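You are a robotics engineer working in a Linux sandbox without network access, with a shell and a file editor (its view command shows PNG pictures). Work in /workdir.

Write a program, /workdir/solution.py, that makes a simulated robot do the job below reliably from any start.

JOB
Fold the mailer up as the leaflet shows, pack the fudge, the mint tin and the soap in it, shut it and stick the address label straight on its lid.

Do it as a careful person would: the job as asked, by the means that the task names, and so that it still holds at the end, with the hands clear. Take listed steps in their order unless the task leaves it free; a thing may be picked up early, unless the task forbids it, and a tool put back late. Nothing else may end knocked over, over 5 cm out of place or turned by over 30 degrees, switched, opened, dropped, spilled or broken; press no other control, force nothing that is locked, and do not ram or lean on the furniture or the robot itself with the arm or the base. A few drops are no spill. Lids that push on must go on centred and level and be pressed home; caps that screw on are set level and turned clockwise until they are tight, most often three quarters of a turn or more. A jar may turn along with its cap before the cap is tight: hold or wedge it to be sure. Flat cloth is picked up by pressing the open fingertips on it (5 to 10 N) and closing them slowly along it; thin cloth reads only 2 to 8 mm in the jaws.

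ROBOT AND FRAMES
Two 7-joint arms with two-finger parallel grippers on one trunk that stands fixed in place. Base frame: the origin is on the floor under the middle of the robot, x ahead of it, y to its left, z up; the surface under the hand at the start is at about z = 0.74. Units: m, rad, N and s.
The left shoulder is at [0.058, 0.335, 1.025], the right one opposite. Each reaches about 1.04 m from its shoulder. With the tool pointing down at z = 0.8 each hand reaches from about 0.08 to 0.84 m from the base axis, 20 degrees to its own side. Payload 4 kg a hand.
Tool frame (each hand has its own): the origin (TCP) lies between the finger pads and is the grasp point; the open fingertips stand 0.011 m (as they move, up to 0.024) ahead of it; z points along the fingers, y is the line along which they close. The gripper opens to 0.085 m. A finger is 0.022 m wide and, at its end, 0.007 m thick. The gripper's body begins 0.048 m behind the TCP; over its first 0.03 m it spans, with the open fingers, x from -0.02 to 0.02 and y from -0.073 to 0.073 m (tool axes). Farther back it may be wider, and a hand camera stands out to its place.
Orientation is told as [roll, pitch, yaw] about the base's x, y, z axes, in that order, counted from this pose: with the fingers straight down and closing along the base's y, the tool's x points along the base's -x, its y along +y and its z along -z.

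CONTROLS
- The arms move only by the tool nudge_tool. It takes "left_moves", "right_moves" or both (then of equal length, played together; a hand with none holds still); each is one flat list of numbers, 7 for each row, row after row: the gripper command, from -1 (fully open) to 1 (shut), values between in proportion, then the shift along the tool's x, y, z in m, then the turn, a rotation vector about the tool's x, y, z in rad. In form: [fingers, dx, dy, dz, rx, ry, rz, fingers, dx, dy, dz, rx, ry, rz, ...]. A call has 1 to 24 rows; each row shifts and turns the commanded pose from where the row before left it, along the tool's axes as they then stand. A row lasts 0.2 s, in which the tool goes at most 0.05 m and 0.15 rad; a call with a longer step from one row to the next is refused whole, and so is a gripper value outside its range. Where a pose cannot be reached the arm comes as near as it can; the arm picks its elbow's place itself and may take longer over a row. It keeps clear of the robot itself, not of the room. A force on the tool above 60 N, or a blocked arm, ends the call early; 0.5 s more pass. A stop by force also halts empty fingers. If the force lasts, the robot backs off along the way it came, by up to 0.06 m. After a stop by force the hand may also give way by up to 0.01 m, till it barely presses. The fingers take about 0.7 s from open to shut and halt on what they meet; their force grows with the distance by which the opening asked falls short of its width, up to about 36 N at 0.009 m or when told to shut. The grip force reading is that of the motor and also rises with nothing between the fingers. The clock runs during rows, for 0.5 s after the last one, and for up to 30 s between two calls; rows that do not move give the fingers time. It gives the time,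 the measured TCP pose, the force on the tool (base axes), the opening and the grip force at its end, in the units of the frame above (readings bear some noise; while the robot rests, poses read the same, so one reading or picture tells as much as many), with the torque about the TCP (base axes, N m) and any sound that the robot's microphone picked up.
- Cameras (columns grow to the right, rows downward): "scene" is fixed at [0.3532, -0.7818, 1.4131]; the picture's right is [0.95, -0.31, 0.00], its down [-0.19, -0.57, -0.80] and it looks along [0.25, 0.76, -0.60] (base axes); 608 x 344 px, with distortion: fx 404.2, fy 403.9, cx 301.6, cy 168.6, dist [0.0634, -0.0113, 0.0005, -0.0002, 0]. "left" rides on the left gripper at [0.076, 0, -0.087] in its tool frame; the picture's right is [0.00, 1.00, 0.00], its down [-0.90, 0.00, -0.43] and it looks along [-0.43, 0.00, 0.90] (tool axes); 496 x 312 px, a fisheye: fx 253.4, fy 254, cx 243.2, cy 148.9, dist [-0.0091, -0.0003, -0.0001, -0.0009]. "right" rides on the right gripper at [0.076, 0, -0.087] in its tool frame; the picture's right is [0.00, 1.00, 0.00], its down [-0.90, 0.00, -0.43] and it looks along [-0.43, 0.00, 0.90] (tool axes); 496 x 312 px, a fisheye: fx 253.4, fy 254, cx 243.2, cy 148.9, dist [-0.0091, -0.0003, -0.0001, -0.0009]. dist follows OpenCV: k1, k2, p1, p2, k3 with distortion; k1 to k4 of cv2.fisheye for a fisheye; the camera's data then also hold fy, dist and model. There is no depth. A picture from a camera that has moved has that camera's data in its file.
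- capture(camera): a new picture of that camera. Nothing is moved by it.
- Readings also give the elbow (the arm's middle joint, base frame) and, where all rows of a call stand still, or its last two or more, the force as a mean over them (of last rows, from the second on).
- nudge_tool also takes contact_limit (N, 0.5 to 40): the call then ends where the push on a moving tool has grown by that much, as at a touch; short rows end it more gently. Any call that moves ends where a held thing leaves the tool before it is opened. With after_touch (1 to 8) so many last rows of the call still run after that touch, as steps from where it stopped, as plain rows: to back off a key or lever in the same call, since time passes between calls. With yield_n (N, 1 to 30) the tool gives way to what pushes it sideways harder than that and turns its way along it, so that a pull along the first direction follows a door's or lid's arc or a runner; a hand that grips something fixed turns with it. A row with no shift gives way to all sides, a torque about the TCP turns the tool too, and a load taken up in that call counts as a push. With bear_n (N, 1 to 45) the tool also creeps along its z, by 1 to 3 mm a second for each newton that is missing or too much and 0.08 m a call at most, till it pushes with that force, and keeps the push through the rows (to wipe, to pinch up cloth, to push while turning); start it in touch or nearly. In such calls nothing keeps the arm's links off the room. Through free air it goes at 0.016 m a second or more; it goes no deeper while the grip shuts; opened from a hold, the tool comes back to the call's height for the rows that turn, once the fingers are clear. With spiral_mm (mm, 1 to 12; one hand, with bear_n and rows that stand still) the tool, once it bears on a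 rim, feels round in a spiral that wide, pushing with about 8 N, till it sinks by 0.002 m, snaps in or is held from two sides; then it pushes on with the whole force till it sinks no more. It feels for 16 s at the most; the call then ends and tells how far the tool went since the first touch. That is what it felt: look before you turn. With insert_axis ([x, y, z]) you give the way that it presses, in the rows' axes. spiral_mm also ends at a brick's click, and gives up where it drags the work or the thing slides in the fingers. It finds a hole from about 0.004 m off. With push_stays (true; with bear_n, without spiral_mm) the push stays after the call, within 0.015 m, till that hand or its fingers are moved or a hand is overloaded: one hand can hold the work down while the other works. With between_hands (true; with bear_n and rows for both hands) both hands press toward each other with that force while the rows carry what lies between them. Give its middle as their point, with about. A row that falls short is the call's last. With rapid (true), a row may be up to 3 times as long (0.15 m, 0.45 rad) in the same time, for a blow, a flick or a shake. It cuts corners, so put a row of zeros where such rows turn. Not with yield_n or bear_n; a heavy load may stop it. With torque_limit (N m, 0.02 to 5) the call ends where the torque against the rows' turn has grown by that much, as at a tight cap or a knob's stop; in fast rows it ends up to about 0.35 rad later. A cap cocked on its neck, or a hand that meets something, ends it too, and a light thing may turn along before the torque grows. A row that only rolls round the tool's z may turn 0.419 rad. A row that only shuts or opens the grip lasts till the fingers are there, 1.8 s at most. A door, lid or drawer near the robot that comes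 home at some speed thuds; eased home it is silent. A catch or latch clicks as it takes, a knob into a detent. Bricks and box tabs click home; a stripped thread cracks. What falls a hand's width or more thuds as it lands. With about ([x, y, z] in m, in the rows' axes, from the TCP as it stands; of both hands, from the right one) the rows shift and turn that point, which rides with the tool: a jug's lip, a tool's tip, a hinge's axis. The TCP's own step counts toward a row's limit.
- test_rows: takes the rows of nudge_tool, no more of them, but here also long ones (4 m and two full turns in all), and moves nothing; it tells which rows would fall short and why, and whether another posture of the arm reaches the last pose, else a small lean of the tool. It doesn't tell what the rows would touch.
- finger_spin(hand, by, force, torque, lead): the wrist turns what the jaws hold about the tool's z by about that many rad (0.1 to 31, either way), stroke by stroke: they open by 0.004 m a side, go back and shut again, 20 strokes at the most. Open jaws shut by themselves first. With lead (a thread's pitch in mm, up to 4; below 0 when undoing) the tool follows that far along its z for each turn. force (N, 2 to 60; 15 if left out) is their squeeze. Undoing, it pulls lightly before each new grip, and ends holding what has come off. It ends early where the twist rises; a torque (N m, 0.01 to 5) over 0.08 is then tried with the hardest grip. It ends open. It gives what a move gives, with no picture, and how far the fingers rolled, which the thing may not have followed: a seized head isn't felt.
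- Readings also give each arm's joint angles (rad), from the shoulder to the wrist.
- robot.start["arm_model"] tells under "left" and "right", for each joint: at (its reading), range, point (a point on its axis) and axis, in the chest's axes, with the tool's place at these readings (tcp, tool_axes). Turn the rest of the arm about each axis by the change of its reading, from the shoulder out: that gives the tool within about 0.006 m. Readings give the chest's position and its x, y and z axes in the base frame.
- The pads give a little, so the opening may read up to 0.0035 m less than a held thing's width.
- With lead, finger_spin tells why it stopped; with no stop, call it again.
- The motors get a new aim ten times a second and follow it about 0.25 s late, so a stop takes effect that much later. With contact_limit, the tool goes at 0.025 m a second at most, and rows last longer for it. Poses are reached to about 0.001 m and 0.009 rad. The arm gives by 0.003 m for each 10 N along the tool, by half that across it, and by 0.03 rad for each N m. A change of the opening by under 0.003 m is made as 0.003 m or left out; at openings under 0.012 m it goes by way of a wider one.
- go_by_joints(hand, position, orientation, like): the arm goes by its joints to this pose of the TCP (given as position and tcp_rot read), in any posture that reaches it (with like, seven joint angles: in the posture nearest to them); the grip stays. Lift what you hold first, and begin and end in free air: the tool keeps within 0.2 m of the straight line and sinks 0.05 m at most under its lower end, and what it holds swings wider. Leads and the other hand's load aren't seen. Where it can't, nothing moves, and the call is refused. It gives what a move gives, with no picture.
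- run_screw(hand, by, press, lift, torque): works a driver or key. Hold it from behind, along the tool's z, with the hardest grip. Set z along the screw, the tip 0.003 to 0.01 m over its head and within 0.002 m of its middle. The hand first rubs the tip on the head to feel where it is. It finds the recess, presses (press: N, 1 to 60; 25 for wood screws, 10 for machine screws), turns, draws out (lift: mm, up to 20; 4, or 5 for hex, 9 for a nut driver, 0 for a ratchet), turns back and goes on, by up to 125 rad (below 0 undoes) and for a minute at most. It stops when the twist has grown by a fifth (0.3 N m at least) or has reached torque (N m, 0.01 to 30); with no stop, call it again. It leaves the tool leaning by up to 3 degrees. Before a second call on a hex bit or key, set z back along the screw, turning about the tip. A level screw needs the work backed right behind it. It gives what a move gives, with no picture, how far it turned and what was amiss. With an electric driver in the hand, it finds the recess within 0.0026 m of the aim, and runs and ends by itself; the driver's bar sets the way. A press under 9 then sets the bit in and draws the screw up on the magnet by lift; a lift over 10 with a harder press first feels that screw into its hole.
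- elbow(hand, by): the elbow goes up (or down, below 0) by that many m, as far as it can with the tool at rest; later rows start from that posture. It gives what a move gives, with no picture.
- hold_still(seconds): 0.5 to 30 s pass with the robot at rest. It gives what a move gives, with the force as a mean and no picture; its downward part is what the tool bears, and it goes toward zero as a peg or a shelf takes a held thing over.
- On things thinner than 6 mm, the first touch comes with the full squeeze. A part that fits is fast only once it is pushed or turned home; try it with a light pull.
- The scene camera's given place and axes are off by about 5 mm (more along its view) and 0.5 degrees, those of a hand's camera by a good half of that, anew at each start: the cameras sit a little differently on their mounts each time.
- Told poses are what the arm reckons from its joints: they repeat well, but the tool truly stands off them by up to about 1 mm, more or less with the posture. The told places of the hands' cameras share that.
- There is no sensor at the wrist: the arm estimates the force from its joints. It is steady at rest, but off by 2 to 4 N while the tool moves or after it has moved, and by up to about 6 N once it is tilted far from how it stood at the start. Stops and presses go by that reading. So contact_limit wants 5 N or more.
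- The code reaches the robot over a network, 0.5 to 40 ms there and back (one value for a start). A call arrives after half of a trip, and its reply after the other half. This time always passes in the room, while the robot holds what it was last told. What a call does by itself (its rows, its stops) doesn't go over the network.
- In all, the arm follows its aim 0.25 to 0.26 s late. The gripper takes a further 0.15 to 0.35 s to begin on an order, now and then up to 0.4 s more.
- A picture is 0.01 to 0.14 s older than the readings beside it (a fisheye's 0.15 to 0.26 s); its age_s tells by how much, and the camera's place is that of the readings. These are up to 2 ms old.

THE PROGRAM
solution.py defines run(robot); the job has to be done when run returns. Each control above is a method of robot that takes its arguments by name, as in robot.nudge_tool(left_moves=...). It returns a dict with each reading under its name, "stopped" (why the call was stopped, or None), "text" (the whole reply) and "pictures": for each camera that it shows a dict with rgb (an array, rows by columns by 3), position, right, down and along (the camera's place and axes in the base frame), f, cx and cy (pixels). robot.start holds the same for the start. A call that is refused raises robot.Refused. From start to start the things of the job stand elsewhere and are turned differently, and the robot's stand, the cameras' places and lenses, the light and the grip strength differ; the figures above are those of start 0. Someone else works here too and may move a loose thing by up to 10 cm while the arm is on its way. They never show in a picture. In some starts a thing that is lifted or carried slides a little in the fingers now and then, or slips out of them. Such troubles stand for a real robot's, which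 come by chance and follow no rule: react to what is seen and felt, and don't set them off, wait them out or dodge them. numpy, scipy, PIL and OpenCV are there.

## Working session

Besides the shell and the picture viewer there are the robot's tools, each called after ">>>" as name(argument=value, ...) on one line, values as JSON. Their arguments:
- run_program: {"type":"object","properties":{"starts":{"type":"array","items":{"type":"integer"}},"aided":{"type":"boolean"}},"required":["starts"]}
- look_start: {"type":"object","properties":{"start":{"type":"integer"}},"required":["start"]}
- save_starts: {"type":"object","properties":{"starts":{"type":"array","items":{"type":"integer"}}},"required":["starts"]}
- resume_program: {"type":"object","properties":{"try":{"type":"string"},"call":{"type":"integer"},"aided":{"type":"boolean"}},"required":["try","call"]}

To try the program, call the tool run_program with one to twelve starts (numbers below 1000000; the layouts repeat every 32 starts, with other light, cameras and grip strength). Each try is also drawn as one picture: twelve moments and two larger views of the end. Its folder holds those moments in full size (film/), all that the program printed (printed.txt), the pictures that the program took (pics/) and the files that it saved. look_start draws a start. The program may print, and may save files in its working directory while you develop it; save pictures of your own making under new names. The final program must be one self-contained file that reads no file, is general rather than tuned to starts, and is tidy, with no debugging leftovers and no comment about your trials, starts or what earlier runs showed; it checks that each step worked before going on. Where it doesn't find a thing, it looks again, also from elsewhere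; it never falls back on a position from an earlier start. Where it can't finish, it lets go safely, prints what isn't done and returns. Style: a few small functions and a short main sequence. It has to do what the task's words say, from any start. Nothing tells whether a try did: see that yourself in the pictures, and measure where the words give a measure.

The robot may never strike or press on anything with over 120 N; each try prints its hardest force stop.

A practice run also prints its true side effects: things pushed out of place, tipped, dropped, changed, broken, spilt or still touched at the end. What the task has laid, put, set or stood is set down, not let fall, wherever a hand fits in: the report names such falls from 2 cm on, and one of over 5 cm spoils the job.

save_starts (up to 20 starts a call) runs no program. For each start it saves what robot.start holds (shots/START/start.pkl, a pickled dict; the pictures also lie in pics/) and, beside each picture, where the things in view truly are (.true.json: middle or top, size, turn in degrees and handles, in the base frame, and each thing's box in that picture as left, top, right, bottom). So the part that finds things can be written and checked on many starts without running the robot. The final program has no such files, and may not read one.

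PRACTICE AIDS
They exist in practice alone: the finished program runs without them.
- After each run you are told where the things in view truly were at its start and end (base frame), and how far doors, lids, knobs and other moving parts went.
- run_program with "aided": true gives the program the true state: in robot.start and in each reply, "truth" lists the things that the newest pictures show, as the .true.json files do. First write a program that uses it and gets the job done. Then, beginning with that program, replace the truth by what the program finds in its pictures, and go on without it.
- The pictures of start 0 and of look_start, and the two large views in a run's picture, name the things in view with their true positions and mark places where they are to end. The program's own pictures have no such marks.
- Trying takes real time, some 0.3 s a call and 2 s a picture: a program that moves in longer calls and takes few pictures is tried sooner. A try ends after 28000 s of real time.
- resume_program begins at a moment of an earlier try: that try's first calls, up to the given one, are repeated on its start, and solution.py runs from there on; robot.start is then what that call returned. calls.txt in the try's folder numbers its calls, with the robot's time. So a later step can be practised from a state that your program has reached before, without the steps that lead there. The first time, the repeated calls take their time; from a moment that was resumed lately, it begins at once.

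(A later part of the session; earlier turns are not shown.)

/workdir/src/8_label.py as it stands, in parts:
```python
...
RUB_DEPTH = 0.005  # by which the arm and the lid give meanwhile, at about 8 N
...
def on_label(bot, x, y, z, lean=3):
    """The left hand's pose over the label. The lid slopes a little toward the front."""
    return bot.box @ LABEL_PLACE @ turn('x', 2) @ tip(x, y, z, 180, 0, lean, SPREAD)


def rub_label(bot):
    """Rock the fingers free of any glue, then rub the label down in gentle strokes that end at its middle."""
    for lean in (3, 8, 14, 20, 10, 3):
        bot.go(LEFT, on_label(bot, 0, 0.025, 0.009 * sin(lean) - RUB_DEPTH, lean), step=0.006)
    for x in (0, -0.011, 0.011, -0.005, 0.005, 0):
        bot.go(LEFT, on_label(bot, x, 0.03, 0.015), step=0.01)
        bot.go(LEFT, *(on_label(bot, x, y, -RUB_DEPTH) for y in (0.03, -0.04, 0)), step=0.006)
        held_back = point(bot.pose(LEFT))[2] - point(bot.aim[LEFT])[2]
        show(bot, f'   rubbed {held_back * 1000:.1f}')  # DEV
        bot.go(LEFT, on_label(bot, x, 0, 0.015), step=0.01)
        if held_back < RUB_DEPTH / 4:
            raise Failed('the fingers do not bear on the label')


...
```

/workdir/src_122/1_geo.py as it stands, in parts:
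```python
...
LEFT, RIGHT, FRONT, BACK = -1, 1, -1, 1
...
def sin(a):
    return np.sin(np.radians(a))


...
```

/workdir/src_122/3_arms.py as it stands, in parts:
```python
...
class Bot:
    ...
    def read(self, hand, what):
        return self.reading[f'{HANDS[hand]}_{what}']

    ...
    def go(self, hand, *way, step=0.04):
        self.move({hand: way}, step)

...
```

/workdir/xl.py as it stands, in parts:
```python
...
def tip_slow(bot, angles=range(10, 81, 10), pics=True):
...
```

>>> resume_program(try="136_start448", call=596, aided=true)

```text
start 448: the program ran to its end; ended at 1042 s after 16 calls; force stops 0; side effects: none; picture: runs/155_start448/film.png
truly, at the start (base frame, m): mailer middle [0.63, -0.033, 0.741], turned 138.0 degrees; fudge middle [0.671, 0.251, 0.748], turned -102.0 degrees; mailer inside top [0.627, -0.036, 0.743], turned 138.0 degrees; mint tin middle [0.567, 0.365, 0.748], turned -136.0 degrees; soap middle [0.501, 0.246, 0.748], turned 88.0 degrees; address label middle [0.684, -0.423, 0.816], turned -108.0 degrees; mailer lid middle [0.504, -0.17, 0.741], turned to -0.0 degrees (shut 90.0, open 0.0); mailer tuck flap middle [0.445, -0.235, 0.741], turned to -0.0 degrees (shut 90.0, open 0.0); mailer back wall middle [0.566, -0.102, 0.741], turned to -0.0 degrees (shut 90.0, open 0.0); mailer left lid wing middle [0.587, -0.246, 0.741], turned to 0.0 degrees (shut 90.0, open 0.0); mailer right lid wing middle [0.421, -0.094, 0.741], turned to 0.0 degrees (shut 90.0, open 0.0); mailer left back ear middle [0.657, -0.183, 0.741], turned to 0.0 degrees (shut 90.0, open 0.0); mailer right back ear middle [0.478, -0.019, 0.741], turned to 0.0 degrees (shut 90.0, open 0.0); mailer right inner wall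 middle [0.476, 0.108, 0.741], turned to 0.0 degrees (shut 90.0, open 0.0); mailer left outer wall middle [0.728, -0.123, 0.741], turned to -0.0 degrees (shut 90.0, open 0.0); mailer right wall top middle [0.504, 0.083, 0.741], turned to 0.0 degrees (shut 90.0, open 0.0)
truly, at the end (base frame, m): address label middle [0.536, 0.004, 0.81], turned -89.0 degrees; mailer left wall top middle [0.534, 0.118, 0.811], turned to 89.3 degrees (shut 90.0, open 0.0); mailer left outer wall middle [0.534, 0.122, 0.776], turned to 89.6 degrees (shut 90.0, open 0.0); mailer left lid wing middle [0.536, 0.11, 0.783], turned to 89.2 degrees (shut 90.0, open 0.0); mailer left inner wall middle [0.534, 0.114, 0.777], turned to 90.1 degrees (shut 90.0, open 0.0); label feeder middle [0.716, -0.433, 0.777], turned -108.0 degrees; mailer lid middle [0.535, 0.023, 0.808], turned to 91.5 degrees (shut 90.0, open 0.0); mailer right wall top middle [0.534, -0.072, 0.81], turned to 90.8 degrees (shut 90.0, open 0.0); mailer back wall middle [0.593, 0.023, 0.776], turned to 90.8 degrees (shut 90.0, open 0.0); mailer right outer wall middle [0.534, -0.076, 0.776], turned to 89.6 degrees (shut 90.0, open 0.0); mailer front wall middle [0.475, 0.023, 0.776], turned to 89.4 degrees (shut 90.0, open 0.0); mailer right inner wall middle [0.534, -0.068, 0.776], turned to 88.6 degrees (shut 90.0, open 0.0); mailer right lid wing middle [0.535, -0.064, 0.782], turned to 91.1 degrees (shut 90.0, open 0.0)
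truly, parts that move: mailer lid turns from 90 (shut) to 0 (open) degrees: -0 at the start, -0 to 91.5 on the way, 91.5 at the end; mailer tuck flap turns from 90 (shut) to 0 (open) degrees: -0 at the start, -0 to -0 on the way, -0 at the end; mailer back wall turns from 90 (shut) to 0 (open) degrees: -0 at the start, -0 to 91.1 on the way, 90.8 at the end; mailer left lid wing turns from 90 (shut) to 0 (open) degrees: 0 at the start, 0 to 89.2 on the way, 89.2 at the end; mailer right lid wing turns from 90 (shut) to 0 (open) degrees: 0 at the start, 0 to 91.1 on the way, 91.1 at the end; mailer left back ear turns from 90 (shut) to 0 (open) degrees: 0 at the start, 0 to 0 on the way, 0 at the end; mailer right back ear turns from 90 (shut) to 0 (open) degrees: 0 at the start, 0 to 0 on the way, 0 at the end; mailer right inner wall turns from 90 (shut) to 0 (open) degrees: 0 at the start, 0 to 88.6 on the way, 88.6 at the end
```

```bash
cd /workdir && ./l3 190
```

```text
start l [ 3.  26.8 -0.8] w30 F[-4.0, 0.8, 15.6] [([0.536, 0.002, 0.81], -90.0, 2)] [([0.535, 0.023, 0.808], 91.5)]
before: tip 3,27,-1.7 F-4,1,16 label X1 Y1 yaw-90 t2 z8-12
0 25 -5 a3: tip 2,27,-1.4 F-1,-1,5 label X0 Y1 yaw-89 t2 z8-12
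0 25 -5 a12: tip 1,25,0.3 F-5,-2,6 label X-1 Y1 yaw-90 t2 z8-12
0 25 -5 a20: tip 1,25,1.8 F-4,1,7 label X-1 Y-1 yaw-90 t2 z8-12
0 25 -5 a3: tip 1,25,-1.6 F-3,-1,5 label X-1 Y0 yaw-89 t2 z8-12
0 25 -5 a-10: tip 1,25,0.0 F-2,-1,6 label X-1 Y0 yaw-89 t2 z8-12
0 25 -5 a-20: tip 1,26,1.6 F-2,-1,6 label X-1 Y0 yaw-89 t2 z8-12
0 25 -5 a-8: tip 1,25,-0.7 F-2,-0,5 label X-1 Y1 yaw-89 t2 z8-12
0 25 -5 a3: tip 1,25,-1.6 F-2,-1,5 label X-1 Y0 yaw-89 t2 z8-12
0 30 15: tip -0,30,14.9 F-1,1,1 label X-1 Y0 yaw-89 t2 z8-12
0 30 -5: tip 0,30,-1.3 F-3,2,6 label X-1 Y0 yaw-89 t2 z8-12
0 10 -5: tip 0,13,-1.7 F-2,1,6 label X-1 Y1 yaw-89 t2 z8-12
0 -40 -5: tip 1,-37,-1.9 F0,-0,6 label X-1 Y0 yaw-89 t2 z8-12
0 0 -5: tip 2,-2,-1.6 F-7,-2,8 label X-1 Y1 yaw-89 t2 z8-12
0 0 15: tip -0,0,15.6 F-3,0,0 label X-1 Y1 yaw-89 t2 z8-12
real 89.62
```

```bash
cd /workdir && python3 - <<'EOF'
p='src/8_label.py'; s=open(p).read()
s=s.replace('''    for lean in (3, 8, 14, 20, 10, 3):
        bot.go(LEFT, on_label(bot, 0, 0.025, 0.009 * sin(lean) - RUB_DEPTH, lean), step=0.006)
''','''    for lean in (0, 20, 0, -20, 0):
        bot.go(LEFT, on_label(bot, 0, 0.025, 0.009 * abs(sin(lean)) - RUB_DEPTH, lean), step=0.006)
''')
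open(p,'w').write(s)
EOF
./e448 "brief(bot, 'before'); rub_label(bot); brief(bot, 'rubbed')"
```

```text
1424 lines
```

>>> resume_program(try="136_start448", call=596, aided=true)

```text
start 448: the program ran to its end; ended at 1103 s after 41 calls; force stops 0; side effects: none; picture: runs/156_start448/film.png
truly, at the start (base frame, m): mailer middle [0.63, -0.033, 0.741], turned 138.0 degrees; fudge middle [0.671, 0.251, 0.748], turned -102.0 degrees; mailer inside top [0.627, -0.036, 0.743], turned 138.0 degrees; mint tin middle [0.567, 0.365, 0.748], turned -136.0 degrees; soap middle [0.501, 0.246, 0.748], turned 88.0 degrees; address label middle [0.684, -0.423, 0.816], turned -108.0 degrees; mailer lid middle [0.504, -0.17, 0.741], turned to -0.0 degrees (shut 90.0, open 0.0); mailer tuck flap middle [0.445, -0.235, 0.741], turned to -0.0 degrees (shut 90.0, open 0.0); mailer back wall middle [0.566, -0.102, 0.741], turned to -0.0 degrees (shut 90.0, open 0.0); mailer left lid wing middle [0.587, -0.246, 0.741], turned to 0.0 degrees (shut 90.0, open 0.0); mailer right lid wing middle [0.421, -0.094, 0.741], turned to 0.0 degrees (shut 90.0, open 0.0); mailer left back ear middle [0.657, -0.183, 0.741], turned to 0.0 degrees (shut 90.0, open 0.0); mailer right back ear middle [0.478, -0.019, 0.741], turned to 0.0 degrees (shut 90.0, open 0.0); mailer right inner wall middle [0.476, 0.108, 0.741], turned to 0.0 degrees (shut 90.0, open 0.0); mailer left outer wall middle [0.728, -0.123, 0.741], turned to -0.0 degrees (shut 90.0, open 0.0); mailer right wall top middle [0.504, 0.083, 0.741], turned to 0.0 degrees (shut 90.0, open 0.0)
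truly, at the end (base frame, m): address label middle [0.535, 0.004, 0.81], turned -90.0 degrees; label feeder middle [0.716, -0.433, 0.777], turned -108.0 degrees; mailer right wall top middle [0.535, -0.072, 0.81], turned to 90.7 degrees (shut 90.0, open 0.0); mailer left wall top middle [0.535, 0.118, 0.811], turned to 89.1 degrees (shut 90.0, open 0.0); mailer right outer wall middle [0.535, -0.076, 0.776], turned to 89.6 degrees (shut 90.0, open 0.0); mailer left outer wall middle [0.535, 0.122, 0.776], turned to 89.6 degrees (shut 90.0, open 0.0); mailer right inner wall middle [0.535, -0.068, 0.776], turned to 88.7 degrees (shut 90.0, open 0.0); mailer left inner wall middle [0.535, 0.114, 0.777], turned to 90.3 degrees (shut 90.0, open 0.0); mailer right lid wing middle [0.536, -0.064, 0.783], turned to 91.1 degrees (shut 90.0, open 0.0); mailer left lid wing middle [0.536, 0.11, 0.783], turned to 89.2 degrees (shut 90.0, open 0.0)
truly, parts that move: mailer lid turns from 90 (shut) to 0 (open) degrees: -0 at the start, -0 to 91.5 on the way, 91.4 at the end; mailer tuck flap turns from 90 (shut) to 0 (open) degrees: -0 at the start, -0 to 88.2 on the way, 88.2 at the end; mailer back wall turns from 90 (shut) to 0 (open) degrees: -0 at the start, -0 to 91 on the way, 90.8 at the end; mailer left lid wing turns from 90 (shut) to 0 (open) degrees: 0 at the start, 0 to 89.2 on the way, 89.2 at the end; mailer right lid wing turns from 90 (shut) to 0 (open) degrees: 0 at the start, 0 to 91.1 on the way, 91.1 at the end; mailer left back ear turns from 90 (shut) to 0 (open) degrees: 0 at the start, 0 to 0 on the way, 0 at the end; mailer right back ear turns from 90 (shut) to 0 (open) degrees: 0 at the start, 0 to 0 on the way, 0 at the end; mailer right inner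 wall turns from 90 (shut) to 0 (open) degrees: 0 at the start, 0 to 88.7 on the way, 88.7 at the end
```

```bash
cd /workdir && ./l3 150; ./e431 "brief(bot, 'before'); rub_label(bot); brief(bot, 'rubbed')"
```

```text
start l [ 3.  26.8 -0.8] w30 F[-4.0, 0.8, 15.6] [([0.536, 0.002, 0.81], -90.0, 2)] [([0.535, 0.023, 0.808], 91.5)]
before: tip 3,27,-1.7 F-4,1,16 label X1 Y1 yaw-90 t2 z8-12
   rubbed 3.5 l [ 2.  -2.3 -1.6] w29 F[-5.8, 0.0, 7.1] [([0.534, 0.004, 0.81], -90.0, 2)] [([0.535, 0.023, 0.808], 91.5)]
   rubbed 3.5 l [-8.7 -1.9 -1.6] w29 F[-6.0, -0.6, 6.9] [([0.534, 0.004, 0.81], -90.0, 2)] [([0.535, 0.023, 0.808], 91.5)]
   rubbed 3.5 l [13.1 -1.8 -1.6] w29 F[-6.1, -1.1, 8.6] [([0.534, 0.004, 0.81], -90.0, 2)] [([0.535, 0.023, 0.808], 91.5)]
   rubbed 3.6 l [-3.6 -1.2 -1.5] w29 F[-7.3, -0.1, 7.4] [([0.534, 0.004, 0.81], -90.0, 2)] [([0.535, 0.023, 0.808], 91.5)]
   rubbed 3.7 l [ 7.  -2.1 -1.4] w29 F[-4.9, 1.3, 7.2] [([0.534, 0.004, 0.81], -90.0, 2)] [([0.535, 0.023, 0.808], 91.5)]
   rubbed 3.7 l [ 1.6 -2.2 -1.4] w29 F[-5.3, -0.4, 9.3] [([0.534, 0.004, 0.81], -90.0, 2)] [([0.535, 0.023, 0.808], 91.5)]
rubbed: tip 1,-0,15.0 F-2,-3,2 label X-1 Y-1 yaw-90 t2 z8-12
20 [('address label', [0.566, 0.004, 0.827], 18), ('mailer lid', [0.566, 0.023, 0.825])]
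35 [('address label', [0.589, 0.004, 0.832], 33, [0.805, 0.86]), ('mailer lid', [0.588, 0.023, 0.831])]
50 [('address label', [0.613, 0.004, 0.831], 48), ('mailer lid', [0.612, 0.023, 0.83])]
let go l [-220.1   -3.8   68.5] w50 F[-2.7, -0.1, 1.8] r [180.2  -4.2  68.7] w50 F[-2.5, -0.6, 1.2] [([0.535, 0.004, 0.81], -90.0, 2)] [([0.535, 0.023
real 305.2
1424 lines
```

>>> resume_program(try="123_start431", call=672, aided=true)

```text
start 431: the program ran to its end; ended at 1190 s after 42 calls; force stops 0; side effects: none; picture: runs/157_start431/film.png
truly, at the start (base frame, m): mailer middle [0.496, 0.001, 0.741], turned -93.0 degrees; fudge middle [0.788, 0.176, 0.748], turned -34.0 degrees; mailer inside top [0.5, 0.0, 0.743], turned -93.0 degrees; mint tin middle [0.607, 0.335, 0.748], turned -76.0 degrees; soap middle [0.72, 0.339, 0.748], turned -93.0 degrees; address label middle [0.537, -0.445, 0.816], turned -80.0 degrees; mailer right wall top middle [0.488, -0.17, 0.741], turned to 0.0 degrees (shut 90.0, open 0.0); mailer right outer wall middle [0.49, -0.132, 0.741], turned to -0.0 degrees (shut 90.0, open 0.0); mailer right inner wall middle [0.486, -0.207, 0.741], turned to 0.0 degrees (shut 90.0, open 0.0); mailer right back ear middle [0.582, -0.125, 0.741], turned to 0.0 degrees (shut 90.0, open 0.0); mailer left inner wall middle [0.507, 0.209, 0.741], turned to 0.0 degrees (shut 90.0, open 0.0); mailer right front ear middle [0.398, -0.116, 0.741], turned to -0.0 degrees (shut 90.0, open 0.0); mailer left wall top middle [0.505, 0.171, 0.741], turned to 0.0 degrees (shut 90.0, open 0.0); mailer right lid wing middle [0.676, -0.121, 0.741], turned to 0.0 degrees (shut 90.0, open 0.0); mailer left outer wall middle [0.503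, 0.133, 0.741], turned to -0.0 degrees (shut 90.0, open 0.0); mailer back wall middle [0.59, -0.004, 0.741], turned to -0.0 degrees (shut 90.0, open 0.0)
truly, at the end (base frame, m): address label middle [0.531, 0.003, 0.81], turned -91.0 degrees; label feeder middle [0.57, -0.439, 0.777], turned -80.0 degrees; mailer left wall top middle [0.537, 0.119, 0.811], turned to 89.8 degrees (shut 90.0, open 0.0); mailer right wall top middle [0.53, -0.072, 0.81], turned to 90.5 degrees (shut 90.0, open 0.0); mailer left outer wall middle [0.537, 0.122, 0.776], turned to 89.6 degrees (shut 90.0, open 0.0); mailer right outer wall middle [0.53, -0.075, 0.776], turned to 89.6 degrees (shut 90.0, open 0.0); mailer left inner wall middle [0.537, 0.115, 0.777], turned to 89.6 degrees (shut 90.0, open 0.0); mailer left lid wing middle [0.538, 0.111, 0.783], turned to 89.2 degrees (shut 90.0, open 0.0); mailer right inner wall middle [0.53, -0.068, 0.776], turned to 88.9 degrees (shut 90.0, open 0.0)
truly, parts that move: mailer right wall top turns from 90 (shut) to 0 (open) degrees: 0 at the start, 0 to 90.6 on the way, 90.5 at the end; mailer right outer wall turns from 90 (shut) to 0 (open) degrees: -0 at the start, -0 to 90.4 on the way, 89.6 at the end; mailer right inner wall turns from 90 (shut) to 0 (open) degrees: 0 at the start, 0 to 88.9 on the way, 88.9 at the end; mailer right back ear turns from 90 (shut) to 0 (open) degrees: 0 at the start, 0 to 0 on the way, 0 at the end; mailer left inner wall turns from 90 (shut) to 0 (open) degrees: 0 at the start, 0 to 89.6 on the way, 89.6 at the end; mailer right front ear turns from 90 (shut) to 0 (open) degrees: -0 at the start, -0 to -0 on the way, -0 at the end; mailer left wall top turns from 90 (shut) to 0 (open) degrees: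 0 at the start, 0 to 90.1 on the way, 89.8 at the end; mailer right lid wing turns from 90 (shut) to 0 (open) degrees: 0 at the start, 0 to 93.1 on the way, 93.1 at the end
```

```bash
cd /workdir && ./l3 150
```

```text
start l [ 1.5 26.3 -0.2] w31 F[-0.8, 3.6, 13.7] [([0.533, 0.003, 0.81], -90.0, 2)] [([0.535, 0.024, 0.808], 91.5)]
before: tip 2,26,-1.2 F-1,4,14 label X1 Y-2 yaw-90 t2 z8-12
   rubbed 4.0 l [ 2.1 -2.3 -1. ] w30 F[-4.7, 1.5, 6.0] [([0.532, 0.003, 0.81], -91.0, 2)] [([0.535, 0.024, 0.808], 91.5)]
   rubbed 3.9 l [-8.5 -2.8 -1.1] w30 F[-4.7, 1.2, 5.3] [([0.532, 0.003, 0.81], -91.0, 2)] [([0.535, 0.024, 0.808], 91.5)]
   rubbed 4.1 l [13.  -1.9 -0.9] w30 F[-5.6, -0.1, 5.7] [([0.532, 0.003, 0.81], -91.0, 2)] [([0.535, 0.024, 0.808], 91.5)]
   rubbed 4.0 l [-3.4 -1.1 -1. ] w30 F[-4.6, 1.6, 4.4] [([0.532, 0.003, 0.81], -91.0, 2)] [([0.535, 0.024, 0.808], 91.5)]
   rubbed 4.2 l [ 7.2 -1.7 -0.8] w30 F[-5.1, 0.9, 4.0] [([0.532, 0.003, 0.81], -91.0, 2)] [([0.535, 0.024, 0.808], 91.5)]
   rubbed 4.2 l [ 1.7 -1.3 -0.8] w30 F[-4.5, 0.2, 5.0] [([0.532, 0.003, 0.81], -91.0, 2)] [([0.535, 0.024, 0.808], 91.5)]
rubbed: tip 0,-0,16.5 F1,0,-2 label X1 Y-3 yaw-91 t2 z8-12
20 [('address label', [0.565, 0.002, 0.829], 17), ('mailer lid', [0.568, 0.023, 0.826])]
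35 [('address label', [0.589, 0.002, 0.834], 32), ('mailer lid', [0.59, 0.023, 0.831])]
50 [('address label', [0.613, 0.001, 0.834], 46, [0.797, 0.87]), ('mailer lid', [0.614, 0.021, 0.83])]
let go l [-220.1   -4.2   68.2] w50 F[-1.0, 0.1, -2.5] r [180.4  -4.4  68.5] w49 F[0.3, 1.2, -0.5] [([0.531, 0.003, 0.81], -91.0, 2)] [([0.534, 0.023,
real 315.1
```

```bash
cd /workdir && cp -r src src_158 && cat > x1.py <<'EOF'
SQ = 0.093
def STEPS():
    def tip_test(bot): tip_slow(bot,[20,35,50],False)
    return [lay_out, fold_tray, pack_goods, shut_mailer, label_mailer, tip_test]
EOF
./mk2 xl.py x1.py
```

```text
1420 lines
```

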